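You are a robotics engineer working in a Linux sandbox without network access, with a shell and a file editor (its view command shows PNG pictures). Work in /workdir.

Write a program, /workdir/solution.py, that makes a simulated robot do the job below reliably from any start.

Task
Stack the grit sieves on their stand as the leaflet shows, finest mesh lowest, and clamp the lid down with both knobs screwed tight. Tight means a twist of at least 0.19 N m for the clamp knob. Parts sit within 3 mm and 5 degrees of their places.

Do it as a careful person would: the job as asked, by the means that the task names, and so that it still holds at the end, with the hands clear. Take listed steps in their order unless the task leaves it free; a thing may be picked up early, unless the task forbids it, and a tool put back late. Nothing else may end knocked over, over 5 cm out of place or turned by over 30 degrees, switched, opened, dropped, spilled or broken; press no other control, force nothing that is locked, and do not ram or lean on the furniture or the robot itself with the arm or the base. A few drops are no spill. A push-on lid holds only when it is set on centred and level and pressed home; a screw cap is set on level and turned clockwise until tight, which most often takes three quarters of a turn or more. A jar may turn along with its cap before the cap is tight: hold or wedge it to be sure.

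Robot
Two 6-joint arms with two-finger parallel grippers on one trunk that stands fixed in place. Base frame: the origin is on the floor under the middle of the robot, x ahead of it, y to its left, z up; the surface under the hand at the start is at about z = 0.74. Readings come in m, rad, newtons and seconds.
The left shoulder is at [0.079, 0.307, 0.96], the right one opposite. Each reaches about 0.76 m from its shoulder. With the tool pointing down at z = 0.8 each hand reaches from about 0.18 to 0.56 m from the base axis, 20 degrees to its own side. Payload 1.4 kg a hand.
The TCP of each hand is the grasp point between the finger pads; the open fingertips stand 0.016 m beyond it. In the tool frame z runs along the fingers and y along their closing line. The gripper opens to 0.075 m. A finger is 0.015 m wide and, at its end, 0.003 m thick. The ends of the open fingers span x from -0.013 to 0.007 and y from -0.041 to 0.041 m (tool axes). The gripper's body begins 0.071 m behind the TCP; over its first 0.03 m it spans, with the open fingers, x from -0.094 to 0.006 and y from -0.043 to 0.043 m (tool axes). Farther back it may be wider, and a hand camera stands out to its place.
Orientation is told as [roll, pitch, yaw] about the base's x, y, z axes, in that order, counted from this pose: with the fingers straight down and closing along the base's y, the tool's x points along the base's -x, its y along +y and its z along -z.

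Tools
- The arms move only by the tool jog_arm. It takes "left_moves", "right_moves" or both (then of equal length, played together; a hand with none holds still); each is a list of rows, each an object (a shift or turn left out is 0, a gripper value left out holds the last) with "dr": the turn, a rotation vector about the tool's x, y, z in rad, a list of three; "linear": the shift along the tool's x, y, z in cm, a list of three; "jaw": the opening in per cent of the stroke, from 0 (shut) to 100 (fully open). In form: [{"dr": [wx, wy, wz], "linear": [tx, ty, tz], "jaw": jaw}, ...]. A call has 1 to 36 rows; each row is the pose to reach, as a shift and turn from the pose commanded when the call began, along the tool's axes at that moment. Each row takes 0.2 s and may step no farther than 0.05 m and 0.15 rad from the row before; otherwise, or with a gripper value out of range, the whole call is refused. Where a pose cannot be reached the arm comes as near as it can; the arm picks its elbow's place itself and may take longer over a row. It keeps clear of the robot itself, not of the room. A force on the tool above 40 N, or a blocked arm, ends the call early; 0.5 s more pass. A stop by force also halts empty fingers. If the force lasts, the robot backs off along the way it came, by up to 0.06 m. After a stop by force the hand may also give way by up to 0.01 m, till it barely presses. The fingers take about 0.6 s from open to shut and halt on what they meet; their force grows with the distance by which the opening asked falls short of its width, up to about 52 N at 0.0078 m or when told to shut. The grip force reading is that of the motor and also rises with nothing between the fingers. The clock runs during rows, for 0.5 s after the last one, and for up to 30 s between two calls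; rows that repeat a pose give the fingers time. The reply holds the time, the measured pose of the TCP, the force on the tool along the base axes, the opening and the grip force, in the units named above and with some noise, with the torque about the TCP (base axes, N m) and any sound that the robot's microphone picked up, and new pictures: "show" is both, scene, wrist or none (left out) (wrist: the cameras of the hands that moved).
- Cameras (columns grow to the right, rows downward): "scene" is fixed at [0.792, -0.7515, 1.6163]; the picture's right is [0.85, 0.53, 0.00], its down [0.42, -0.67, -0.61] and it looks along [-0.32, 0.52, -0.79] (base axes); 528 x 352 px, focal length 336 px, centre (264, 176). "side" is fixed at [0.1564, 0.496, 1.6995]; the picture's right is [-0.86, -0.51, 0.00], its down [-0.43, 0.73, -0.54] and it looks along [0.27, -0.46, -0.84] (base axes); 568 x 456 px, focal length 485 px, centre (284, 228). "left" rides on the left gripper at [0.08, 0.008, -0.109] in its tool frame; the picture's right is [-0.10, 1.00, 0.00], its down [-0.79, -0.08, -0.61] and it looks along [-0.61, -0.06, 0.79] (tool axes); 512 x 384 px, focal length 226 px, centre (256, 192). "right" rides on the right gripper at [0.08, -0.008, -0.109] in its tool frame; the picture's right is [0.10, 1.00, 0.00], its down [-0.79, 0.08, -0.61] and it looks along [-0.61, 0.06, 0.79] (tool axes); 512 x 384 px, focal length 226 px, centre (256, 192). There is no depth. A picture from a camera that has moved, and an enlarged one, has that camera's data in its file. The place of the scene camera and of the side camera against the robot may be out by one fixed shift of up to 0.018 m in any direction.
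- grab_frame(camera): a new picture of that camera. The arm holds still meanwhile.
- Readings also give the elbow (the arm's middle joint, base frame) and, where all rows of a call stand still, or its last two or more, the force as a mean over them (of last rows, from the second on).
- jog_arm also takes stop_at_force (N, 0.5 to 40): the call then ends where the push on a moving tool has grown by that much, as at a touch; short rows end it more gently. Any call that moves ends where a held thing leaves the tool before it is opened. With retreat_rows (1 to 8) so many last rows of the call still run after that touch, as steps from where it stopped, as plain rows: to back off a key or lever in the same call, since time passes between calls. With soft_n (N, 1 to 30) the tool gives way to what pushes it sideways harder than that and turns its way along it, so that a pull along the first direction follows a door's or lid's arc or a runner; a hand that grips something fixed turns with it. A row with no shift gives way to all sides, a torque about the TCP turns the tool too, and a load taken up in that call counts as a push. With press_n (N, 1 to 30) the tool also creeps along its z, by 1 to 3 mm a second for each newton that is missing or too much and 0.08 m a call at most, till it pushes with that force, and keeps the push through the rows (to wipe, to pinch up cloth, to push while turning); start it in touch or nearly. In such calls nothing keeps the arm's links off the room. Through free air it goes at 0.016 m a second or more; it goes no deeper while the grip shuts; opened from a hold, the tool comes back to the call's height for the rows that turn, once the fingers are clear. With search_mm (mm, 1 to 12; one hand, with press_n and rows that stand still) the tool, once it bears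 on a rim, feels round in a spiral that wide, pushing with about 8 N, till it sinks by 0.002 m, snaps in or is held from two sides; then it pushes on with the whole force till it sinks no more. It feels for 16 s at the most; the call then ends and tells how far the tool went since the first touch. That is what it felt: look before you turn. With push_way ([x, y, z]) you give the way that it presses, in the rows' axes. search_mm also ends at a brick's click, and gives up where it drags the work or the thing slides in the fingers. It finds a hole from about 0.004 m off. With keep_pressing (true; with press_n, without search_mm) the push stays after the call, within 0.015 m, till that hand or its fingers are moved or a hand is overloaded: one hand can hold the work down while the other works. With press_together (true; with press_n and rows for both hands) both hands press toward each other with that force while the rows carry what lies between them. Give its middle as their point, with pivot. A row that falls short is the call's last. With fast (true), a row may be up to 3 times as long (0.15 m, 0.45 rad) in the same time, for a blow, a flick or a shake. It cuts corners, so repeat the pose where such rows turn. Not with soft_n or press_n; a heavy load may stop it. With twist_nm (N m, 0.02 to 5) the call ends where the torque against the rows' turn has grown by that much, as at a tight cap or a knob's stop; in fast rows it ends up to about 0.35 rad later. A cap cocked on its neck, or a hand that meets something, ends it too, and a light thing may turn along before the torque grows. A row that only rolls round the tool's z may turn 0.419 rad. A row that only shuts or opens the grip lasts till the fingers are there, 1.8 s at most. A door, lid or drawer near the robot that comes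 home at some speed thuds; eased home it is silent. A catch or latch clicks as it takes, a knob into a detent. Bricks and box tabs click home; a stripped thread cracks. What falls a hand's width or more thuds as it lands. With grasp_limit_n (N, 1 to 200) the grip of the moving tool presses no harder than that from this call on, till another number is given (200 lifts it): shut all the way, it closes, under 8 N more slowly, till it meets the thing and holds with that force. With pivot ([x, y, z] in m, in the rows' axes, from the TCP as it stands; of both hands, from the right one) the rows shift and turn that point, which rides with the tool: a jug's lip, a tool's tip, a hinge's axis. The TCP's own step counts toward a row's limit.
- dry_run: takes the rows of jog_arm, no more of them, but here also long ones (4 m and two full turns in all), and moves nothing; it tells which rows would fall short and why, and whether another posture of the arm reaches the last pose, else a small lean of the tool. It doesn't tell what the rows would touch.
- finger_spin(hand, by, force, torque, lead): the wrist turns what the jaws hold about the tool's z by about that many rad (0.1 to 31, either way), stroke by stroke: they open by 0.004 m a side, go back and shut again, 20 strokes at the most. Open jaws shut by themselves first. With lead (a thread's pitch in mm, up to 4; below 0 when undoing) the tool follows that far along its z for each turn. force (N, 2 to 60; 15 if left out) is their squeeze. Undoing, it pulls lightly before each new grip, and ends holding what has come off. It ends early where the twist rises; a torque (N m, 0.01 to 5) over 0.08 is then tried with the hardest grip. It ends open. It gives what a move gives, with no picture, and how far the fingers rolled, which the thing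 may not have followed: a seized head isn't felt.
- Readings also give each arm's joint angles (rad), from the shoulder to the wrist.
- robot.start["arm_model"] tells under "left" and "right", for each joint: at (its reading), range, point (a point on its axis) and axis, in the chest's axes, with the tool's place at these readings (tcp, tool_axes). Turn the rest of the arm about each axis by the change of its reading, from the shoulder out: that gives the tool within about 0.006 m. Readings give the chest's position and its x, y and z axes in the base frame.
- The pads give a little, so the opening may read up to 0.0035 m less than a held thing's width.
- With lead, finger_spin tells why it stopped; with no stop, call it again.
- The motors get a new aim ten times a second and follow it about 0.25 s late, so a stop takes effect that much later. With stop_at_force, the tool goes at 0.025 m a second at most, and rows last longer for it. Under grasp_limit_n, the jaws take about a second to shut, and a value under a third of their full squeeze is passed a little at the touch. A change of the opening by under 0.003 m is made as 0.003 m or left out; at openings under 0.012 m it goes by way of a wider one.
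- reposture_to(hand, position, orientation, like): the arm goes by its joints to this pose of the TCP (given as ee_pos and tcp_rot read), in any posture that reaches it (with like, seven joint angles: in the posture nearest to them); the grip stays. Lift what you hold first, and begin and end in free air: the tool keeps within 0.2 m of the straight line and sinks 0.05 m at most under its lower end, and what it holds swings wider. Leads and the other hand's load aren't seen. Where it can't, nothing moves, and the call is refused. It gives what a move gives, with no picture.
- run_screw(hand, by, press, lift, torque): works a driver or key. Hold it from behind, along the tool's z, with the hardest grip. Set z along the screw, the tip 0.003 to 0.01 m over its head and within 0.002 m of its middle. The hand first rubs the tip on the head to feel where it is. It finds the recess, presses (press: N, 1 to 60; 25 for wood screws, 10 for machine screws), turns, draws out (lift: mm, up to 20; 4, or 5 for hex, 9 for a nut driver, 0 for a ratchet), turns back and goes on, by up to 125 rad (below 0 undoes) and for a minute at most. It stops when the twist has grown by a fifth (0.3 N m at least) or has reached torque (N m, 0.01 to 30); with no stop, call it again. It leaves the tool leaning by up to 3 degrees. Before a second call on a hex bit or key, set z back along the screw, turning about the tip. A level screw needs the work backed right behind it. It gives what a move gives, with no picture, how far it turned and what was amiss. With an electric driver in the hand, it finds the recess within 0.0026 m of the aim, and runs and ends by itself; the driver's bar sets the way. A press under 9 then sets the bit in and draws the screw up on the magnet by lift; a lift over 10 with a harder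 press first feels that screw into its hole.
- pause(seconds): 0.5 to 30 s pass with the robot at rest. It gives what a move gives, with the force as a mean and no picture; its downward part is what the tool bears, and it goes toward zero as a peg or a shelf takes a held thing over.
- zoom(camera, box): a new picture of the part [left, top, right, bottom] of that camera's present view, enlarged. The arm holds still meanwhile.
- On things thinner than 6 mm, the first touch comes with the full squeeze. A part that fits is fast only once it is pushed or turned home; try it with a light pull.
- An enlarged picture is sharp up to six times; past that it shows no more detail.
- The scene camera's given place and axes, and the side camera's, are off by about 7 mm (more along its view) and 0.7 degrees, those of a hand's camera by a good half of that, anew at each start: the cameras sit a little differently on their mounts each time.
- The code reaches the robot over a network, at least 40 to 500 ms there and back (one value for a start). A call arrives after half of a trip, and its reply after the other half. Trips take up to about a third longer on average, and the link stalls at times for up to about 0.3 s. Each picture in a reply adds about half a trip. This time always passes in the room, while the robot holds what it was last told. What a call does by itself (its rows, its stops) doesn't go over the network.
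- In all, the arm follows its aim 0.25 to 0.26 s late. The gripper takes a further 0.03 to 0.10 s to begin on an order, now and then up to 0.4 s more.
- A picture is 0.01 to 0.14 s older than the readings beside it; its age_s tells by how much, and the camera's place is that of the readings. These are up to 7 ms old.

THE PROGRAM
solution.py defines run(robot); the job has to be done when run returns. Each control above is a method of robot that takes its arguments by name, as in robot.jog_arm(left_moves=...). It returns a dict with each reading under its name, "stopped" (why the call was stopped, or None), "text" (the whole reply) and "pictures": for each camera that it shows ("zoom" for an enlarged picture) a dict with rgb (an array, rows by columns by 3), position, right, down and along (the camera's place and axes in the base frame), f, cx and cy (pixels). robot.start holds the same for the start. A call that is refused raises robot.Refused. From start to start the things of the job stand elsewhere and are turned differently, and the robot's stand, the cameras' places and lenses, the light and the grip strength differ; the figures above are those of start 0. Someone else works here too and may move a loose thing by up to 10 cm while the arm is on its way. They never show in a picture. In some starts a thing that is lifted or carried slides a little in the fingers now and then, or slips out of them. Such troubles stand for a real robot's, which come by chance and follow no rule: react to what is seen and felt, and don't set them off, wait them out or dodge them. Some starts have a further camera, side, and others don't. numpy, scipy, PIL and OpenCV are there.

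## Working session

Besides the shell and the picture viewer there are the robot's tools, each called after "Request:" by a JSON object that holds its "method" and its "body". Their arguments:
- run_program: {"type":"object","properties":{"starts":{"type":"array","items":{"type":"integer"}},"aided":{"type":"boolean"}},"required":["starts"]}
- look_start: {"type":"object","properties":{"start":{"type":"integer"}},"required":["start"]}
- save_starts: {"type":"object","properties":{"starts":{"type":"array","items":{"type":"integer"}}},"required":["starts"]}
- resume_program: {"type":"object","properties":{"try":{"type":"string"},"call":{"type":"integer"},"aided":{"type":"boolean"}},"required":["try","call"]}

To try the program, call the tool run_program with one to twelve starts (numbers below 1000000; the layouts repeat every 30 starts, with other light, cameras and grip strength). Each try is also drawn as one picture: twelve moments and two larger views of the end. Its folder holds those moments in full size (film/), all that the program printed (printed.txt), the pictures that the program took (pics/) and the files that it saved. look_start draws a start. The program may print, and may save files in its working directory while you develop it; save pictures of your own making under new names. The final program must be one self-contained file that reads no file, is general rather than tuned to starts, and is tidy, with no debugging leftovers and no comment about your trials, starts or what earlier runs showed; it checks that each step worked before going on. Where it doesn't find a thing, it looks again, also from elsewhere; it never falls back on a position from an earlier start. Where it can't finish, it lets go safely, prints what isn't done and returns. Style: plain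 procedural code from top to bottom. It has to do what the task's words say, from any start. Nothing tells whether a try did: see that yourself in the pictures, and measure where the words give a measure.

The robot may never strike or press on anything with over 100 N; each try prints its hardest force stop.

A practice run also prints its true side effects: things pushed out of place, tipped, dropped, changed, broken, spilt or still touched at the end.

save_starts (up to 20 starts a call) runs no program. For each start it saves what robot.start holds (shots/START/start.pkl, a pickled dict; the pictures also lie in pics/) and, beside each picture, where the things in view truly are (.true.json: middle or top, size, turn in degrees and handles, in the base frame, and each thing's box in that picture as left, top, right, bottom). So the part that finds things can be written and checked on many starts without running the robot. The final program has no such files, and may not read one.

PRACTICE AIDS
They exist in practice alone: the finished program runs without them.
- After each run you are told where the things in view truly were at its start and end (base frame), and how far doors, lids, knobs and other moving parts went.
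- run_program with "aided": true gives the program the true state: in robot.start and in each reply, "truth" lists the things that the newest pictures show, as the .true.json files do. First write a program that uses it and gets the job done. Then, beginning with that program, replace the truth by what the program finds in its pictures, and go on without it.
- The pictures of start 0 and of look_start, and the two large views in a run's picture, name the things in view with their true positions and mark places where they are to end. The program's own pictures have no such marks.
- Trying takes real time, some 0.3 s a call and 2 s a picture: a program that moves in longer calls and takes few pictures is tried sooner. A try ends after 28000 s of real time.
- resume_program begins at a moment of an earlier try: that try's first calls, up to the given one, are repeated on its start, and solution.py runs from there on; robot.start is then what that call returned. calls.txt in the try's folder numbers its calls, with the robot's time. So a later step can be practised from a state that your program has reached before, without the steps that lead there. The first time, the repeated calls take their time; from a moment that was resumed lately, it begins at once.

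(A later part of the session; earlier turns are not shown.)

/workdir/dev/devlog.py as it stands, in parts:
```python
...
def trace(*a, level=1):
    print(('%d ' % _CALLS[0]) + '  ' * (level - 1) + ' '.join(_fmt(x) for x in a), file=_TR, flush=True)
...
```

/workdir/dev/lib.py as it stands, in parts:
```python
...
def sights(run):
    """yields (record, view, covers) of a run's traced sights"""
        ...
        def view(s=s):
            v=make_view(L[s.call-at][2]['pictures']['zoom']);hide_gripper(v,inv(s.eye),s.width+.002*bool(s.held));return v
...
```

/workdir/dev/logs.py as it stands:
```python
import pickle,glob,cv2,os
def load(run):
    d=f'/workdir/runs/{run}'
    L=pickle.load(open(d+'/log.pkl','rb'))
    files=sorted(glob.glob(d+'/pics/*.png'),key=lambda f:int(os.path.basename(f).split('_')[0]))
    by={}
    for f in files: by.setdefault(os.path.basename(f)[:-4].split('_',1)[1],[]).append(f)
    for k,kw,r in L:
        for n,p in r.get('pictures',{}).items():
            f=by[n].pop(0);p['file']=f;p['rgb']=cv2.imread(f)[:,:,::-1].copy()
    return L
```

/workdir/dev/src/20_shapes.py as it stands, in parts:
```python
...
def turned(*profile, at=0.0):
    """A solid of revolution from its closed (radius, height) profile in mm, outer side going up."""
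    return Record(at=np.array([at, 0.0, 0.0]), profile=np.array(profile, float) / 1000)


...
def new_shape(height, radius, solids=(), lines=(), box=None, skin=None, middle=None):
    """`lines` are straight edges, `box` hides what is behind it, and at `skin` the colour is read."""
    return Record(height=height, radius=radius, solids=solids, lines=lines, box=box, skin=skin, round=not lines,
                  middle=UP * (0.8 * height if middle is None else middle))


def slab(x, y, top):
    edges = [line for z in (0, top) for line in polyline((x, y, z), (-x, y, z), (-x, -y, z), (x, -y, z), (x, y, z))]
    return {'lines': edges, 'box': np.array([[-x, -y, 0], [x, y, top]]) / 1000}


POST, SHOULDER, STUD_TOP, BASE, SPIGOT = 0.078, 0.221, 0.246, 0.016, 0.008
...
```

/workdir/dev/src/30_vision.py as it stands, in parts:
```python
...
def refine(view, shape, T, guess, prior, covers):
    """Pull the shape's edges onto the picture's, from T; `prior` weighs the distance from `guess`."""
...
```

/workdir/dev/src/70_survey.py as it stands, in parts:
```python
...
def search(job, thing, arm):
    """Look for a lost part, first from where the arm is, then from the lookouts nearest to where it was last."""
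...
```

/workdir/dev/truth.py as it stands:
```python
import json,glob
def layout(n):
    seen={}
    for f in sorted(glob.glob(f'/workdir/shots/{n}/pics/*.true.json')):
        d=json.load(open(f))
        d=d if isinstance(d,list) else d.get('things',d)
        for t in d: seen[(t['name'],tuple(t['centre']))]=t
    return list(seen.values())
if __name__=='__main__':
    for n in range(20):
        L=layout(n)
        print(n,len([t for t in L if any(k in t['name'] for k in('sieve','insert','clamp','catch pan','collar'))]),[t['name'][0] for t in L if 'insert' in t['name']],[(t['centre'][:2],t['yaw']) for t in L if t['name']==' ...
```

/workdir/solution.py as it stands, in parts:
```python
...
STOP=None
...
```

View /tmp/m.png

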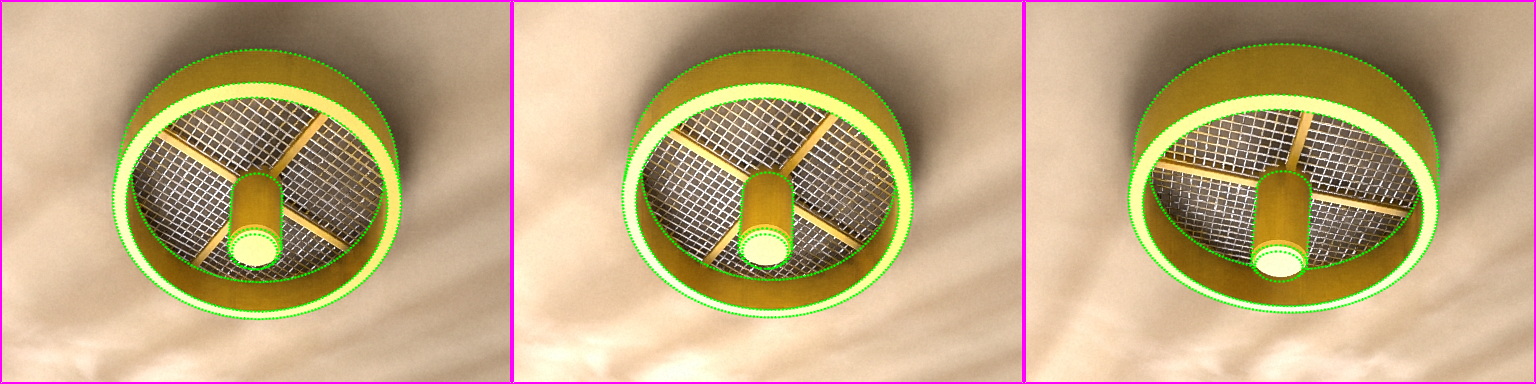

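```bash
cd /workdir/dev && cat > st.py <<'EOF'
import sys,glob,re
"""python st.py RUN : one line per part"""
for d in sorted(glob.glob(f'/workdir/runs/{sys.argv[1]}*')):
    print('==',d.split('/')[-1],open(d+'/printed.txt').read().strip()[-100:]);line=''
    for l in open(d+'/trace.txt'):
        if re.match(r'\d+   ',l):
            if 'stopped' in l and 'left the tool' not in l and 'torque' not in l: line+=' STOP'
            if 'see' in l and 'none' in l: line+=' none'
            continue
        w=l.split()
        if len(w)<2: continue
        if w[1]=='plan':
            m=re.search(r'plan (.*) (left|right) stops (\d).*pitch (\S+)',l)
            if line: print(line)
            line=f'{w[0]:>4} {m[1][:6]:6} {m[2][0]}{m[4].split(".")[0]:2}'+('*' if m[3]!='0' else ' ')
        elif w[1]=='miss': line+=' m'
        elif w[1] in('lean','down'): line+=' '+w[1][0]+re.search(r'\[.*\]',l)[0]+(w[-1][:3] if w[1]=='down' else '')
        elif w[1] in('DROPPED','NOT','SOUND','real','Traceback','TIGHT','turned'): line+=' '+' '.join(w[1:])[:70]
        elif w[1]=='MOVED':
            a,b=[[float(x) for x in g.split()] for g in re.findall(r'\[(.*?)\]',l)];line+=' MOVED(%s %d)'%(w[2],1000*((a[0]-b[0])**2+(a[1]-b[1])**2)**.5)
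    print(line)
EOF
python st.py 017 | grep -v 'yellow r.*MOVED(yellow [012])'
```

```text
== 017_start1 The sieves are stacked and clamped.
  48 pan    r25  m m m d[-0.7 0.3 0.8]0.2
  73 frame  r30  l[0.137 0.316 0] m m m m d[-0.5 -0.7 0.3]0.0
 101 red in r30  m m m m m d[0.3 0.2 1.3]0.4
 133 frame  r30  l[0.228 0.639 0] m m d[-0.5 0.4 1.7]0.2
 154 yellow r0   m m m d[-0.3 -0.4 1.8]0.3
 178 frame  r25  l[-0.014 -0.226 0] m m d[0.6 -1.9 1.3]0.6
 200 green  r0   m m d[0.3 0.2 2.4]0.5
 220 frame  r50  MOVED(frame 0)
 225 frame  r50  MOVED(frame 0)
 230 frame  r50  MOVED(frame 0)
 235 frame  r50  MOVED(frame 1)
 240 frame  r50  MOVED(frame 0)
 245 frame  r50  MOVED(frame 0)
 250 frame  r50  MOVED(frame 0)
 255 frame  r45  MOVED(frame 0)
 260 frame  r50  l[-2.0 -0.648 -0] m m m d[-0.7 -0.2 2.8]0.4
 285 blue i r30  m m m d[0.4 0 2.2]0.1
 310 collar r35  l[0.359 1.8 -0] m m m m m m d[-1.4 0.2 1.0]0.0
 347 lid    r20  l[0.491 0.344 -0] m m m d[0.2 -2.0 0.3]0.0
 373 bar    r20  m m m m d[0.1 -0.6 -0.7]0.3 d[-0.1 -0.8 1.8]0.1
 406 knob   r35  m m m
 673 knob   r15 
 675 knob   r15  m m real time 2864.5 cpu 126.4
== 017_start10 The sieves are stacked and clamped.
  48 pan    l25  m m m m m m d[-1.3 1.3 1.2]0.3
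  85 frame  l30  l[0.424 -0.757 0] m m m m m m d[0.5 -0.2 2.1]0.3
 121 red in l0   m m m m d[-0.5 -1.2 1.4]1.5
 148 frame  l30  l[-0.026 1.3 -0] m m d[-0.2 0.5 0.6]0.1
 170 yellow l0   m m m m m d[0.2 0.2 2.6]0.7
 200 frame  l30  l[-0.705 0.199 -0] m m m d[-0.1 0.4 1.6]0.3
 226 green  l35  m m d[0.6 -0.6 2.1]0.2
 247 frame  l25  l[-0.325 -0.854 -0] m m m m m d[0.2 1.2 1.0]0.5
 278 blue i r45  m m m m m d[-0.2 0.9 2.3]0.8
 310 collar l15  l[-0.34 -0.906 -0] m m m m d[-0 0.8 0]0.4
 340 lid    r50  l[-0.273 -1.0 -0] m m m m m d[1.2 -0.2 0.5]0.2
 373 bar    l30  m m d[-0.5 0 6.3]0.7 m m d[-0.2 0.3 6.1]0.6 m m d[0.8 -0 1.0]0.3 d[0.4 -0.5 0.8]0.4
 424 knob   l35  m m
 684 knob   l15 
 686 knob   l15  m m m m real time 2979.3 cpu 115.1
== 017_start19 The sieves are stacked and clamped.
  48 pan    r25  m m m m d[0.4 1.2 1.4]0.3
  75 frame  r30  l[0.224 -0.32 -0] m m m d[-0.2 -0.2 2.6]0.0
 101 red in r0   m m d[-0.7 -1.6 1.7]1.5
 122 frame  r40  l[-0.06 1.3 -0] m m d[1.3 -0.9 0.9]0.0
 144 yellow r0   m m d[1.3 0.1 2.3]0.2
 164 frame  r30  l[-1.4 1.1 0] m m d[0.6 0.3 0.9]0.3
 184 green  r0   m m m m d[-0.6 0.4 1.2]1.2
 211 frame  l0 * d[-0.8 0.4 1.5]0.0
 230 frame  r0   l[-1.3 0.431 0] m m m d[0.6 0.3 0.5]0.2
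 257 blue i r10  m m m d[0.3 0.1 0.8]0.2
 282 collar r45  l[-1.2 0.152 -0] m m d[0.1 -0.2 1.5]0.3
 304 lid    r20  l[0.22 0.786 -0] m m d[-0.8 -0.6 0.9]0.3
 326 bar    r20  MOVED(bar 12) MOVED(bar 3)
 337 bar    r20  m m d[-0.2 0.4 -0.6]0.3 d[-0.9 0.9 1.2]0.2
 363 knob   r25  m m m
 593 knob   r15 
 595 knob   r15  m m m real time 2878.4 cpu 113.5
== 017_start3 The sieves are stacked and clamped.
  48 pan    l35  m m m m m d[-1.5 0.2 1.2]0.1
  79 frame  l30  l[0.737 0.341 0] m m m d[-0.4 0.1 2.7]0.0
 105 red in l45  m m m m m d[2.7 -3.7 -0.5]1.0
 134 frame  l30  l[0.866 0.515 -0] m m m d[0.1 -0.3 2.0]0.2
 194 yellow r5 * d[-0.7 -0.4 0.5]0.3
 212 yellow l45  MOVED(yellow 51)
 223 yellow l30  m m m d[-0.1 -0.1 1.7]0.5
 248 frame  l30  l[-0.125 -0.026 -0] m m d[1.5 -0.5 3.7]0.5 l[-0.764 -0.326 -0] m m m d[0.7 -0.5 3.0]0.2
 283 green  l30  m m m d[0.4 -0.9 0.7]0.1
 306 frame  l30  l[2.4 -2.2 -0] m m m d[-0.6 -0.2 0.1]0.1
 332 blue i r0 * d[-1.1 -0.1 0.9]0.4
 351 blue i l30  m m m m d[-0.7 -0.2 1.5]0.2
 380 collar l30  l[-0.967 0.881 -0] m m m d[0.2 -0.4 -0.2]0.2
 404 lid    r45  l[-0.855 0.898 -0] m m d[0.5 0 1.6]0.1
 426 bar    r40  m m d[0.4 1.4 -0.5]0.1 d[0.6 1.3 1.9]0.5
 452 knob   r30* STOP
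 714 knob   l35 
 717 knob   l35  m m m m real time 2330.3 cpu 126.4
== 017_start4 The sieves are stacked and clamped.
  48 pan    r25  m m d[1.6 0.3 1.9]0.0
  70 frame  r30  l[0.889 0.693 -0] m m d[-0.7 -0.3 0.7]0.1
  93 red in r30  m m m d[0.6 -1.2 1.7]0.2
 117 frame  r45  l[-0.787 -0.519 -0] m m m d[0.6 0.2 0.8]0.4
 143 yellow r0   m m d[0.1 -1.0 1.4]0.5
 162 frame  r25  l[-0.182 1.3 0] m m m m d[1.3 -0.5 0.9]0.3
 189 green  r30  m m m m m d[-0 -0.8 1.5]0.0
 220 frame  l30* d[1.0 3.8 1.6]0.2
 239 frame  r25  l[-0.738 0.802 -0] m m m d[0.8 -0 0.2]0.2
 266 blue i r25  m m m d[-1.3 -0.5 1.4]0.1
 290 collar r35  l[-0.118 0.653 0] m m m d[0.1 1.0 2.5]0.2
 314 lid    r50  MOVED(lid 6)
 321 lid    r50  MOVED(lid 4)
 328 lid    r50  MOVED(lid 0)
 335 lid    r50  l[-1.2 -1.4 0] m m m d[0.2 0.4 3.0]0.2
 360 bar    r25  m m m m d[0.2 0.2 0.5]0.3 d[0.2 0.1 1.3]0.5
 394 knob   r35  m m m m m m
 608 knob   r45 
 610 knob   r45  m m m m m SOUND heard: thud SOUND heard: thud real time 2219.1 cpu 122.1
== 017_start6 Not done: could not seat the yellow insert
  48 pan    l30  MOVED(pan 75)
  57 pan    l35  m m m m d[0.7 -0.2 3.1]0.8 m m m d[-0.8 -0.2 2.5]0.1
 101 frame  l30  l[0.255 0.385 -0] m m m d[-0.9 -0.1 0.7]0.1
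 125 red in r35  m m m m d[0.1 0.8 0.9]0.2
 155 frame  l30  l[-0.502 0.133 -0] m m d[1.1 -0.2 0]0.4
 265 yellow r40  real time 458.1 cpu 113.1
```

```bash
cd /workdir && sed -n '/^134 plan/,/^224 /p' runs/017_start3/trace.txt | cut -c1-130 | grep -v '  jog' | tail -n +12; sed -n '/^373 plan/,/^424 /p' runs/017_start10/trace.txt | cut -c1-130 | tail -n +12 | awk '!(/see bar/ && s==$1){print} /see bar/{s=$1}'; sed -n '/^610 plan/,/^640 /p' runs/017_start4/trace.txt | cut -c1-130 | awk '!(/see knob/ && s==$1){print} /see knob/{s=$1}'
```

```text
147 lean [0.866 0.515 -0]
147 miss [-4.5 0.4 14.2] tilt 0.414 yaw -0.383
150   see frame sc 0.46 sh 0.83 d [-0.1 0 -0] tilt 0.4 sd [0.1 0 0.1] v0150_70.jpg
150   see frame sc 0.46 sh 0.83 d [-0.1 0 -0] tilt 0.4 sd [0.1 0 0.1] v0150_71.jpg
150   see frame sc 0.48 sh 0.38 d [-0.1 0.2 0.4] tilt 0.2 sd [0.1 0 0.1] v0150_72.jpg
150 miss [0.6 -0.2 -1.8] tilt 0.367 yaw -0.0261
153   see frame sc 0.43 sh 0.83 d [0 0 0] tilt 0.1 sd [0.1 0 0.1] v0153_73.jpg
153   see frame sc 0.43 sh 0.83 d [0 0 0] tilt 0.1 sd [0.1 0 0.1] v0153_74.jpg
153   see frame sc 0.50 sh 0.42 d [-0.1 -0.1 -0.2] tilt 0.2 sd [0.1 0 0.1] v0153_75.jpg
153 miss [0.1 -0.2 2.3] tilt 0.101 yaw -0.0306
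155   see frame sc 0.47 sh 0.75 d [-0.3 -0 0.1] tilt 0.2 sd [0.1 0 0.1] v0155_76.jpg
155   see frame sc 0.47 sh 0.75 d [-0.3 -0 0.1] tilt 0.2 sd [0.1 0 0.1] v0155_77.jpg
155 down [0.1 -0.3 2.0] tilt 0.209
158   see frame sc 0.42 sh 0.86 d [0.5 -0.3 0.2] tilt 0.3 sd [0.1 0 0.1] v0158_78.jpg
158 plan yellow insert right stops 0 ease 0.459 0.341 pitch 50.0 off [-0.009 0] to [0.535 0.049 0.818]
162   see yellow insert sc 0.68 sh 0.96 d [0.9 0.4 1.8] tilt 0.4 sd [0.1 0 0.1] v0162_79.jpg
164   see yellow insert sc 0.65 sh 1.00 d [0.1 -0.1 1.1] tilt 0.5 sd [0.1 0 0] v0164_80.jpg
166 MOVED yellow insert [0.414 -0.426] [0.415 -0.426 0.741] score 0.638
166 plan yellow insert right stops 0 ease 0.457 0.346 pitch 50.0 off [-0.009 0] to [0.535 0.049 0.818]
169   see yellow insert sc 0.67 sh 0.93 d [-1.1 0.9 0.7] tilt 0.5 sd [0.1 0 0.1] v0169_81.jpg
171   see yellow insert sc 0.64 sh 1.00 d [-0.4 0.8 0.1] tilt 0.5 sd [0.1 0 0] v0171_82.jpg
173 MOVED yellow insert [0.415 -0.426] [0.415 -0.425 0.741] score 0.624
173 plan yellow insert right stops 0 ease 0.457 0.351 pitch 50.0 off [-0.009 0] to [0.534 0.049 0.818]
176   see yellow insert sc 0.67 sh 0.93 d [-0.8 0.2 0.5] tilt 0.4 sd [0.1 0 0.1] v0176_83.jpg
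178   see yellow insert sc 0.64 sh 1.00 d [-0.4 0.2 0.1] tilt 0.5 sd [0.1 0 0] v0178_84.jpg
180 MOVED yellow insert [0.415 -0.426] [0.415 -0.425 0.74] score 0.625
180 plan yellow insert right stops 0 ease 0.453 0.355 pitch 50.0 off [-0.009 0] to [0.534 0.049 0.818]
183   see yellow insert sc 0.67 sh 0.93 d [-0.7 0.3 0.3] tilt 0.4 sd [0.1 0 0.1] v0183_85.jpg
185   see yellow insert sc 0.64 sh 1.00 d [-0.6 0.1 -0.1] tilt 0.4 sd [0.1 0 0] v0185_86.jpg
187 MOVED yellow insert [0.415 -0.425] [0.415 -0.425 0.74] score 0.617
187 plan yellow insert right stops 0 ease 0.386 0.357 pitch 50.0 off [-0.009 0] to [0.534 0.049 0.818]
190   see yellow insert sc 0.68 sh 0.93 d [-0.5 0.3 0.3] tilt 0.4 sd [0.1 0 0.1] v0190_87.jpg
192   see yellow insert sc 0.64 sh 1.00 d [-0.4 0 -0.2] tilt 0.5 sd [0.1 0 0] v0192_88.jpg
194 MOVED yellow insert [0.414 -0.425] [0.415 -0.426 0.74] score 0.623
194 plan yellow insert right stops 1 ease 0.962 0.982 pitch 5.0 off [-0.004 0] to [0.32 -0.05 0.74]
197   see yellow insert sc 0.69 sh 1.00 d [0.2 0.4 -1.2] tilt 0.2 sd [0.1 0 0.2] v0197_89.jpg
199   see yellow insert sc 0.66 sh 0.88 d [0.3 0.2 -0.9] tilt 0.3 sd [0.1 0 0.1] v0199_90.jpg
202 width 12.6
204   see yellow insert sc 0.54 sh 0.73 d [-0.4 -0.5 0.2] tilt 0.2 sd [0.1 0 0.1] v0204_91.jpg
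204   see yellow insert sc 0.54 sh 0.73 d [-0.4 -0.5 0.2] tilt 0.2 sd [0.1 0 0.1] v0204_92.jpg
206   see yellow insert sc 0.59 sh 0.73 d [-0.1 -0 0.1] tilt 0.2 sd [0 0 0.1] v0206_93.jpg
206   see yellow insert sc 0.59 sh 0.73 d [-0.1 -0 0.1] tilt 0.2 sd [0 0 0.1] v0206_94.jpg
209   see yellow insert sc 0.69 sh 0.73 d [-0.1 -0.2 0.2] tilt 0.3 sd [0 0 0.1] v0209_95.jpg
209   see yellow insert sc 0.69 sh 0.73 d [-0.1 -0.2 0.2] tilt 0.3 sd [0 0 0.1] v0209_96.jpg
209 down [-0.7 -0.4 0.5] tilt 0.305
212   see yellow insert sc 0.67 sh 1.00 d [-1.0 0.6 0.6] tilt 0.3 sd [0.1 0.1 0.2] v0212_97.jpg
212 plan yellow insert left stops 0 ease 0.792 0.839 pitch 45.0 off [-0.008 0] to [0.534 0.048 0.818]
216   see yellow insert sc 0.66 sh 0.95 d [0 0 1.0] tilt 0.1 sd [0.1 0.1 0.1] v0216_98.jpg
218   see yellow insert sc 0.04 sh 1.00 d [2.0 -3.6 5.9] tilt 0.5 sd [0.3 0.3 0.2] v0218_99.jpg
223 MOVED yellow insert [0.32 -0.05] [0.297 -0.004 0.736] score 0.708
223 plan yellow insert left stops 0 ease 0.892 0.891 pitch 30.0 off [-0.007 0] to [0.534 0.048 0.818]
384   see bar sc 0.93 sh 0.49 d [-1.1 -0.2 0.5] tilt 0.6 sd [0.1 1.0 0.1] v0384_227.jpg
385   jog l 16 None  err [-1.6 -1.8 0.9] F [1.1 -0.4 -0.3] M [-0.01 -0.06 0] w 23.0 
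385 aside [-0.078 -0.005 -0]
386   jog l 7 None  err [2.3 0.6 -1.2] F [1.4 -1.0 -0.9] M [-0.02 -0.04 -0.02] w 23.0 
387   jog l 7 None  err [-1.2 -0.1 1.7] F [-1.2 -0.3 -1.6] M [-0.03 -0.04 0.01] w 23.0 
388   see stand sc 0.42 sh 0.32 d [1.3 -1.7 -0.4] tilt 0.2 sd [0.5 0.5 0.2] v0388_229.jpg
389   jog l 16 None  err [0.2 0.1 1.1] F [-0.6 0.8 -1.4] M [-0.05 -0.07 0.02] w 23.0 
390   see bar sc 0.88 sh 0.50 d [0.8 -0.5 -0.1] tilt 0.5 sd [0.9 0.7 0.2] v0390_230.jpg
390 miss [-0.4 -2.1 13.2] tilt 0.497 yaw 0.0712
391   jog l 6 None  err [0.1 -0.3 -3.2] F [1.3 0.9 -0.9] M [-0.01 -0.08 0.05] w 23.0 
392   see bar sc 0.90 sh 0.50 d [-0.3 0.2 0.1] tilt 0.6 sd [0.9 0.7 0.2] v0392_232.jpg
392 miss [-0.4 0.1 -2.3] tilt 0.643 yaw 0.204
393   jog l 5 None {'stop_at_force': 12} err [-0.5 -0.3 6.2] F [-2.0 0.3 7.5] M [0.03 0.07 0.06] w 23.0 
394   see bar sc 0.87 sh 0.50 d [0.2 -0 0.6] tilt 0.7 sd [0.9 0.7 0.2] v0394_234.jpg
394 down [-0.5 0 6.3] tilt 0.705
395   jog l 3 None  err [-0.9 0.4 -4.5] F [-0.5 0.8 -1.3] M [-0.02 -0.05 -0.03] w 23.0 
396   jog l 3 None  err [0.3 0.3 -1.3] F [2.1 -1.9 -0.9] M [-0.03 -0.06 -0.02] w 23.0 
396 aside [0.003 0.072 0.001]
397   jog l 6 None  err [1.4 -0.1 0] F [1.3 -0.2 -0.6] M [0 -0.03 0.05] w 23.0 
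398   jog l 7 None  err [-1.8 0.1 -1.2] F [0.1 -0.4 -2.4] M [-0.02 -0.03 -0.04] w 23.0 
399   see stand sc 0.33 sh 0.25 d [1.0 -2.6 -0.2] tilt 0.4 sd [0.5 0.6 0.2] v0399_236.jpg
400   jog l 15 None  err [1.7 -0.8 1.3] F [-1.6 0.1 -1.9] M [-0.03 -0.01 0.02] w 23.0 
401   see bar sc 0.88 sh 0.51 d [0.2 -0.2 -0.1] tilt 0.4 sd [0.9 0.7 0.2] v0401_237.jpg
401 miss [2.6 -0.5 11.1] tilt 0.42 yaw -0.605
402   jog l 5 None  err [-1.1 -0.7 -1.7] F [-0.1 -1.5 -1.6] M [-0.04 -0.04 -0.02] w 23.0 
403   jog l 4 None  err [0.1 -0 1.8] F [-0.6 -0.3 -2.3] M [-0.02 -0.07 0.01] w 23.0 
404   see bar sc 0.86 sh 0.50 d [0.1 -0 0] tilt 0.4 sd [0.9 0.7 0.2] v0404_239.jpg
404 miss [0.1 0.1 1.4] tilt 0.409 yaw 0.0489
405   jog l 6 None {'stop_at_force': 12} err [-0.1 -0 5.0] F [-0.6 1.6 7.7] M [-0.01 0.06 0.01] w 23.0 
406   see bar sc 0.87 sh 0.46 d [-0.1 0.2 1.1] tilt 0.7 sd [0.9 0.7 0.2] v0406_241.jpg
406 down [-0.2 0.3 6.1] tilt 0.665
407   jog l 3 None  err [-0.1 0.1 -5.5] F [-2.0 1.1 -2.1] M [-0.02 -0.02 -0.03] w 23.0 
408   jog l 3 None  err [-0.3 0.8 -1.4] F [1.9 0.2 -0.4] M [-0.03 -0.03 0] w 23.0 
408 aside [-0.07 -0.012 -0]
409   jog l 7 None  err [0.2 -0.8 -0] F [1.1 -0.4 -0.8] M [-0.02 0 0] w 23.0 
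410   jog l 7 None  err [1.0 0.9 0.6] F [-0.2 0.1 -1.9] M [-0.03 -0.03 0] w 23.0 
411   see stand sc 0.43 sh 0.27 d [1.2 -2.2 -0.5] tilt 0.3 sd [0.8 0.6 0.3] v0411_243.jpg
412   jog l 14 None  err [-0.4 -0.3 1.3] F [-0.5 0.3 -2.1] M [-0.04 -0.06 -0.02] w 23.0 
413   see bar sc 0.87 sh 0.45 d [0.2 -0.1 -0] tilt 0.5 sd [0.9 0.7 0.2] v0413_244.jpg
413 miss [-1.8 1.7 11.1] tilt 0.518 yaw 0.272
414   jog l 5 None  err [-0.8 -0.3 -1.6] F [1.4 -0.2 -0.6] M [0.01 -0.03 0.01] w 23.0 
415   jog l 4 None  err [0.2 0.4 -0.4] F [0.9 -1.2 -0.8] M [-0.03 -0.02 0.02] w 23.0 
416   jog l 4 None  err [0.4 0.1 -0] F [-1.6 0.7 -2.3] M [-0.01 -0.08 0.01] w 23.0 
417   see bar sc 0.89 sh 0.46 d [0 -0 -0] tilt 0.3 sd [0.9 0.7 0.2] v0417_246.jpg
417 miss [0.5 0 -0.2] tilt 0.25 yaw -0.139
418   jog l 5 None {'stop_at_force': 12} err [0.2 -0.6 0.8] F [1.4 -0.6 -0.8] M [-0.04 -0.03 0.03] w 23.0 
419   see bar sc 0.90 sh 0.45 d [-0.1 0.1 0.1] tilt 0.3 sd [0.9 0.7 0.2] v0419_248.jpg
419 down [0.8 -0 1.0] tilt 0.346
420   jog l 7 None {'stop_at_force': 12} err [-0.1 -0.8 0.2] F [1.5 -1.1 0.1] M [0.09 0.11 0.03] w 23.0 
421   see bar sc 0.84 sh 0.34 d [-0.3 0.2 0.5] tilt 0.4 sd [1.2 0.9 0.2] v0421_250.jpg
421 down [0.4 -0.5 0.8] tilt 0.403
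422   jog l 4 0.048  err [0.9 0 0.6] F [-0.4 -0.1 -0.4] M [0 -0.01 0] w 48.0 
423   jog l 6 None  err [0.6 -1.2 1.5] F [-1.9 0.1 -1.5] M [-0.01 -0.01 0] w 48.0 
424   see bar sc 0.74 sh 0.49 d [-0.4 -0.1 0.7] tilt 0.9 sd [0.7 0.5 0.2] v0424_252.jpg
610 plan knob right stops 0 ease 0.693 0.6 pitch 45.0 off [-0.008 0] to [0.412 -0.286 0.972]
611   jog r 3 0.04  err [0.5 0.1 0.2] F [-0.3 0.5 -1.1] M [-0.01 0 0.03] w 40.3 
613   see knob sc 0.65 sh 1.00 d [-5.3 -0.3 2.7] tilt 0.3 sd [0.1 0.1 0.1] v0613_268.jpg
614   jog r 7 None  err [-0.9 -0.1 1.4] F [0.5 0.5 0.9] M [0.01 -0.02 0] w 40.3 
615   see knob sc 0.71 sh 1.00 d [-2.6 1.6 0.5] tilt 0.4 sd [0.2 0.1 0.1] v0615_269.jpg
616   jog r 1 None  err [-1.2 -0.3 -1.1] F [-1.5 1.2 0.8] M [-0.03 -0.02 0.02] w 40.3 
617   jog r 4 None {'stop_at_force': 12} err [-0.2 -0.5 0.3] F [-0.6 0.6 0.8] M [0.01 0.02 0] w 40.3 
618   jog r 4 0  err [0.4 0.5 -0] F [0 -0.1 -0.4] M [-0.01 0.03 0.01] w 24.3 
618 width 24.3
619   jog r 9 None  err [0.4 2.0 -3.3] F [0.1 -0.5 0] M [0.02 0.02 0.03] w 24.3 
620   see knob sc 0.83 sh 0.70 d [-0.1 -0.6 -0.7] tilt 0.6 sd [0.2 0.1 0] v0620_270.jpg
621   jog r 21 None  err [-0.8 -0.5 2.3] F [-0.9 -0.1 -0.3] M [0 -0.01 -0.03] w 24.3 
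621 aside None
622   see stand sc 0.37 sh 0.11 d [-4.4 -0.5 2.8] tilt 0.4 sd [1.7 0.3 0.9] v0622_272.jpg
623   see knob sc 0.74 sh 0.71 d [0.3 0.1 -0.1] tilt 0.3 sd [0.3 0.1 0.1] v0623_273.jpg
623   see stand sc 0.44 sh 0.05 d [1.0 1.5 2.4] tilt 0.9 sd [2.6 1.0 1.0] v0623_275.jpg
623 miss [1.7 0.3 12.2] tilt 0.283 yaw -0.324
624   jog r 6 None  err [-0.6 1.0 0.4] F [0.4 -0.3 0.8] M [-0.01 0 -0.02] w 24.3 
625   see knob sc 0.78 sh 0.71 d [-0.4 -0.1 0.1] tilt 0.4 sd [0.2 0.1 0] v0625_276.jpg
625   see stand sc 0.53 sh 0.05 d [-0.6 1.7 1.2] tilt 0.5 sd [2.1 0.8 0.7] v0625_278.jpg
625 miss [-1.6 -0.5 0.9] tilt 0.377 yaw 0.0633
626   jog r 4 None  err [-0.4 -1.4 0.1] F [-0.8 0.3 -0.3] M [0 0.04 0] w 24.3 
627   jog r 4 None  err [-0.5 0 -0.2] F [0.6 -0.3 -0.3] M [0.01 0.03 0.03] w 24.3 
628   jog r 4 None  err [0.5 -0.1 -1.0] F [-0.2 -0.3 -0.6] M [0.01 -0.02 -0.04] w 24.3 
629   see knob sc 0.77 sh 0.71 d [-0 -0 0] tilt 0.1 sd [0.2 0.1 0] v0629_279.jpg
629   see stand sc 0.50 sh 0.03 d [-0.8 0.5 3.5] tilt 0.1 sd [4.5 1.2 2.1] v0629_281.jpg
629 miss [0.3 -0.6 -3.7] tilt 0.0626 yaw 0.0752
630   jog r 4 None  err [1.3 -0.7 -0.1] F [-0.7 -0.3 -0.7] M [0 0.02 0] w 24.3 
631   jog r 4 None  err [0.2 -0.1 0.9] F [1.0 -0.1 -0.5] M [0.04 0.02 0.01] w 24.3 
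632   see knob sc 0.78 sh 0.71 d [0.1 0 -0] tilt 0.3 sd [0.2 0.1 0] v0632_282.jpg
632   see stand sc 0.55 sh 0.04 d [-0.1 2.4 1.3] tilt 0.6 sd [2.0 2.5 0.7] v0632_284.jpg
632 miss [0.9 -0.4 3.6] tilt 0.337 yaw 0.29
633   jog r 4 None  err [-1.4 1.8 -0.7] F [0.4 0 -0.6] M [0.03 0.02 0.02] w 24.3 
634   jog r 4 None  err [0.2 0.6 -0.2] F [-0.6 0.8 0.3] M [0 0 0.02] w 24.3 
635   see knob sc 0.78 sh 0.71 d [-0.1 -0 0] tilt 0.3 sd [0.2 0.1 0] v0635_285.jpg
635   see stand sc 0.56 sh 0.05 d [-0.6 1.9 0.9] tilt 0.5 sd [1.4 0.9 0.4] v0635_287.jpg
635 miss [-0.3 -0.1 -0.1] tilt 0.286 yaw -0.191
636   jog r 3 None {'stop_at_force': 8} err [0.9 -0.9 -0.6] F [0 -0.1 1.0] M [-0.02 0.04 0.02] w 24.3 
636 lower p [0.6 -0.3 14.8] yaw 7.7 F [0 -0.1 1.0] M [-0.02 0.04 0.02]
637   jog r 3 None {'stop_at_force': 8} err [0.9 -0 1.9] F [0.1 0.3 1.5] M [0.02 0.01 0.01] w 24.3 
637 lower p [1.7 -0.3 14.6] yaw 7.7 F [0.1 0.3 1.5] M [0.02 0.01 0.01]
638   jog r 3 None {'stop_at_force': 8} err [1.0 0.1 1.9] F [-0.5 0 2.7] M [0 0.04 0.03] w 24.3 
638 lower p [2.9 -0.2 14.5] yaw 7.8 F [-0.5 0 2.7] M [0 0.04 0.03]
639   jog r 3 None {'stop_at_force': 8} err [1.5 -0.1 2.0] F [-0.8 0.4 5.2] M [0.02 0.05 -0.03] w 24.3 
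639 lower p [4.5 -0.2 14.2] yaw 7.8 F [-0.8 0.4 5.2] M [0.02 0.05 -0.03]
640   see knob sc 0.73 sh 0.71 d [0 0 -0] tilt 1.3 sd [0.3 0.1 0] v0640_288.jpg
```

```bash
cd /workdir/dev && cat > ms.py <<'EOF'
import sys,glob,cv2,numpy as np
"""python ms.py cols scale run:no,no,.. ... : montage of traced views by their serial numbers"""
nc,k=int(sys.argv[1]),float(sys.argv[2]);ims=[]
for a in sys.argv[3:]:
    run,nos=a.split(':')
    for no in nos.split(','):
        f,=glob.glob(f'/workdir/runs/{run}/v*_{no}.jpg')
        im=cv2.resize(cv2.imread(f),(int(512*k),int(384*k)),interpolation=cv2.INTER_AREA if k<1 else cv2.INTER_CUBIC);cv2.putText(im,run[4:]+' '+f.split('/')[-1][1:-4],(3,14),0,.5,(0,255,255),1);ims.append(im)
while len(ims)%nc: ims.append(ims[0]*0)
cv2.imwrite('/tmp/m.png',np.vstack([np.hstack(ims[i:i+nc]) for i in range(0,len(ims),nc)]))
EOF
python ms.py 3 1 017_start10:229,230,234,236,250 017_start4:272,275,285,287
```

```text
(no output)
```

View /tmp/m.png

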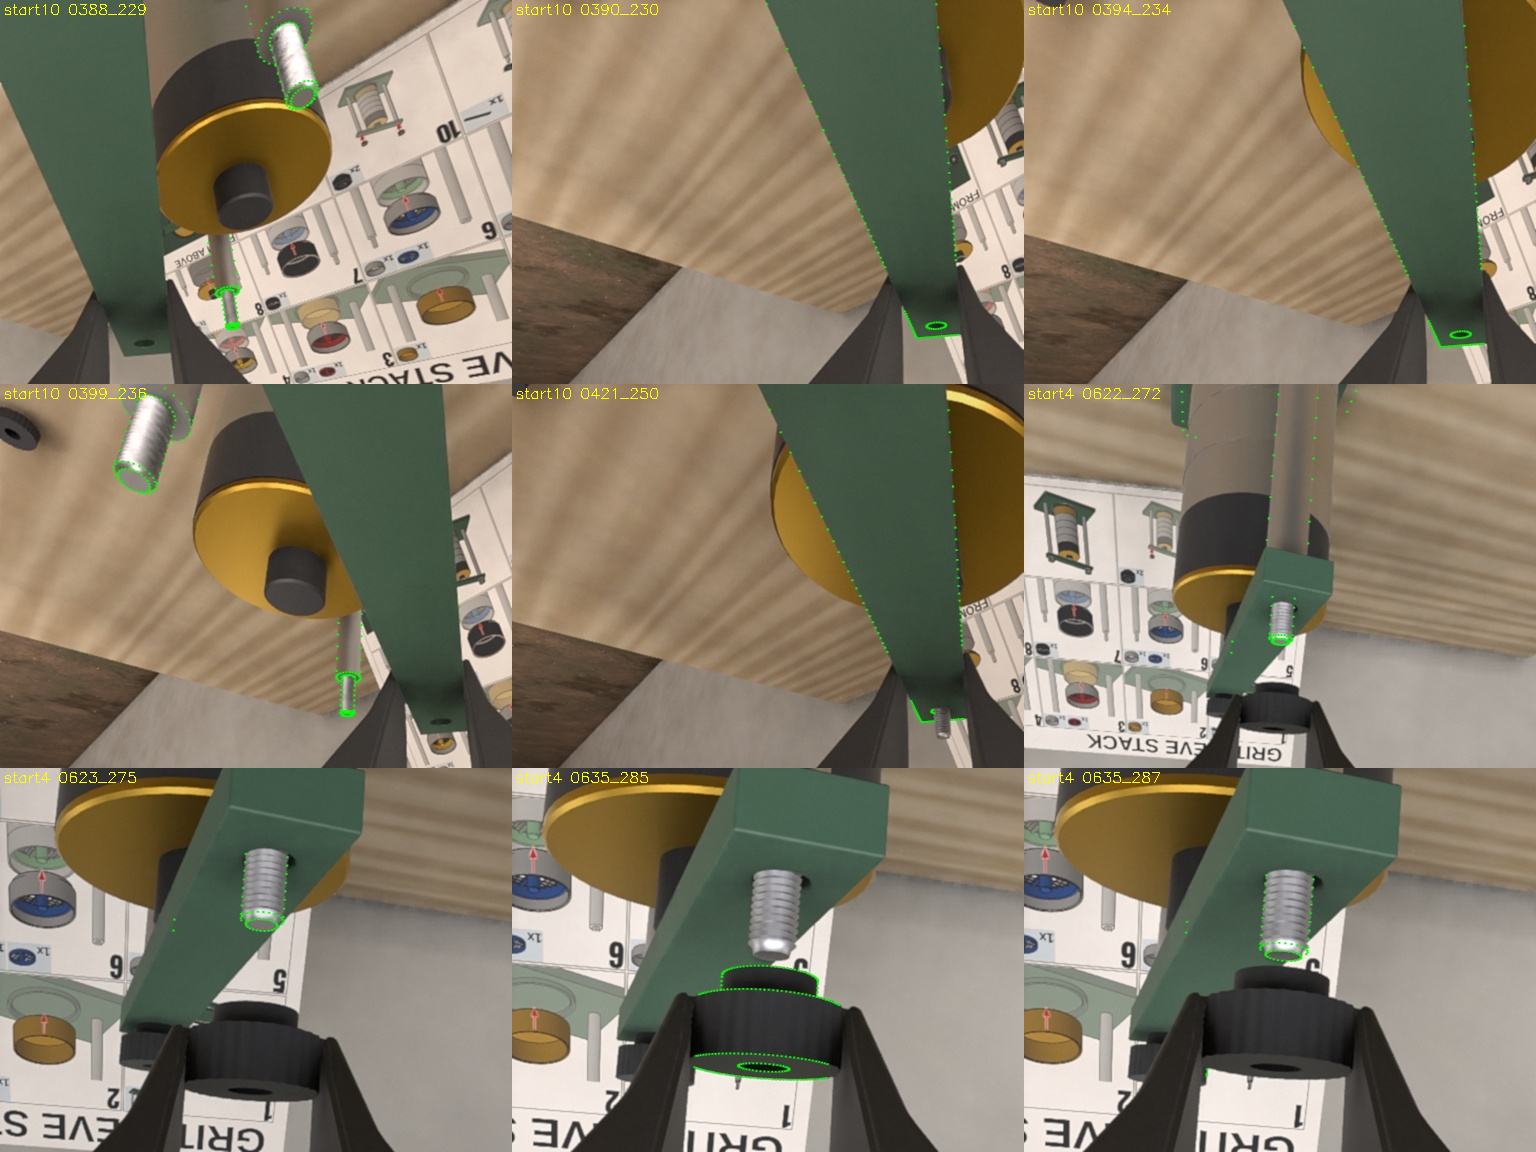

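```bash
cd /workdir/dev && cat > t8.py <<'EOF'
from lib import *
# tune model sizes: best score / pose shift as a function of a size
def bar(w,h=12,L=95,r=4.75): return new_shape(0.012,0.095,[turned((r,h),(0,h),at=x) for x in(-POST,POST)],**slab(L,w,h))
S=[s for run in('017_start1','017_start3','017_start4','017_start19','015_start0') for s in sights(run) if s.name=='bar' and s.fit and s.fit.score>.5 and not s.options]
print(len(S))
S=S[::2]
V=[s.view() for s in S]
def test(shape):
    out=[]
    for s,v in zip(S,V):
        f=refine(v,shape,s.fit.T,s.fit.T,np.diag([.003**-2]*3+[.03**-2]*3),s.cov);out.append(f.score if f else 0)
    return np.round(np.mean(out),3),np.round(out[:14],2)
for w in(11.5,11.7,11.85,12,12.15): print('w',w,*test(bar(w)))
for L in(94.2,94.6,95,95.4): print('L',L,*test(bar(12,L=L)))
for r in(4.4,4.6,4.75,4.9,5.1): print('r',r,*test(bar(12,r=r)))
EOF
export OMP_NUM_THREADS=1; python t8.py
```

```text
48
w 11.5 0.729 [0.84 0.79 0.76 0.79 0.69 0.74 0.68 0.56 0.57 0.79 0.67 0.73 0.71 0.56]
w 11.7 0.745 [0.88 0.78 0.76 0.8  0.72 0.75 0.64 0.69 0.57 0.82 0.71 0.69 0.68 0.59]
w 11.85 0.746 [0.9  0.77 0.75 0.77 0.74 0.68 0.64 0.72 0.63 0.84 0.76 0.7  0.69 0.62]
w 12 0.738 [0.9  0.73 0.73 0.75 0.73 0.7  0.63 0.7  0.67 0.86 0.74 0.7  0.7  0.61]
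w 12.15 0.713 [0.9  0.73 0.72 0.71 0.71 0.67 0.54 0.62 0.63 0.83 0.73 0.66 0.66 0.64]
L 94.2 0.728 [0.89 0.72 0.75 0.75 0.73 0.63 0.62 0.69 0.67 0.82 0.65 0.74 0.71 0.61]
L 94.6 0.735 [0.9  0.73 0.75 0.76 0.73 0.67 0.62 0.71 0.68 0.84 0.69 0.7  0.7  0.58]
L 95 0.738 [0.9  0.73 0.73 0.75 0.73 0.7  0.63 0.7  0.67 0.86 0.74 0.7  0.7  0.61]
L 95.4 0.722 [0.88 0.72 0.72 0.75 0.74 0.68 0.62 0.66 0.67 0.83 0.7  0.61 0.61 0.6 ]
r 4.4 0.722 [0.86 0.77 0.74 0.76 0.75 0.65 0.61 0.67 0.66 0.87 0.68 0.63 0.64 0.64]
r 4.6 0.735 [0.9  0.76 0.75 0.77 0.74 0.67 0.63 0.68 0.65 0.88 0.71 0.67 0.66 0.61]
r 4.75 0.738 [0.9  0.73 0.73 0.75 0.73 0.7  0.63 0.7  0.67 0.86 0.74 0.7  0.7  0.61]
r 4.9 0.745 [0.88 0.8  0.75 0.77 0.76 0.69 0.63 0.72 0.67 0.79 0.76 0.71 0.71 0.6 ]
r 5.1 0.707 [0.81 0.79 0.73 0.75 0.76 0.64 0.63 0.72 0.66 0.72 0.66 0.56 0.57 0.59]
```

```bash
cd /workdir/dev && wc -l src/*.py && cat build.py
```

```text
  182 src/10_kin.py
   56 src/20_shapes.py
  208 src/30_vision.py
  220 src/40_find.py
  259 src/50_plan.py
  124 src/60_move.py
  123 src/70_survey.py
  210 src/80_handle.py
   34 src/95_run.py
 1416 total
import glob,sys,base64,zlib
"""python build.py [final | extra.py | STOP=n | RUN:CALL (resume from that checkpoint) ...]"""
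text=''.join(open(f).read() for f in sorted(glob.glob('/workdir/dev/src/*.py')))
if sys.argv[1:]==['final']:
    text=''.join(l for l in text.splitlines(True) if not l.rstrip().endswith('#dev')).replace(':STOP]',':]')
else:
    text+='\nSTOP=None\n'
    for a in sys.argv[1:]:
        if '=' in a: text+=a+'\n'
        elif ':' in a:
            run,call=a.split(':');f,=glob.glob(f'/workdir/runs/{run}*/job{int(call):04d}.pkl')
            text+=f'RESUME_AT={int(call)}\nRESUME={base64.b64encode(zlib.compress(open(f,"rb").read())).decode()!r}\n'
        else: text+='\n\n'+open(a).read()
    text+=open('/workdir/dev/devlog.py').read()
compile(text,'solution.py','exec')
open('/workdir/solution.py','w').write(text)
print(text.count('\n'),'lines')
```

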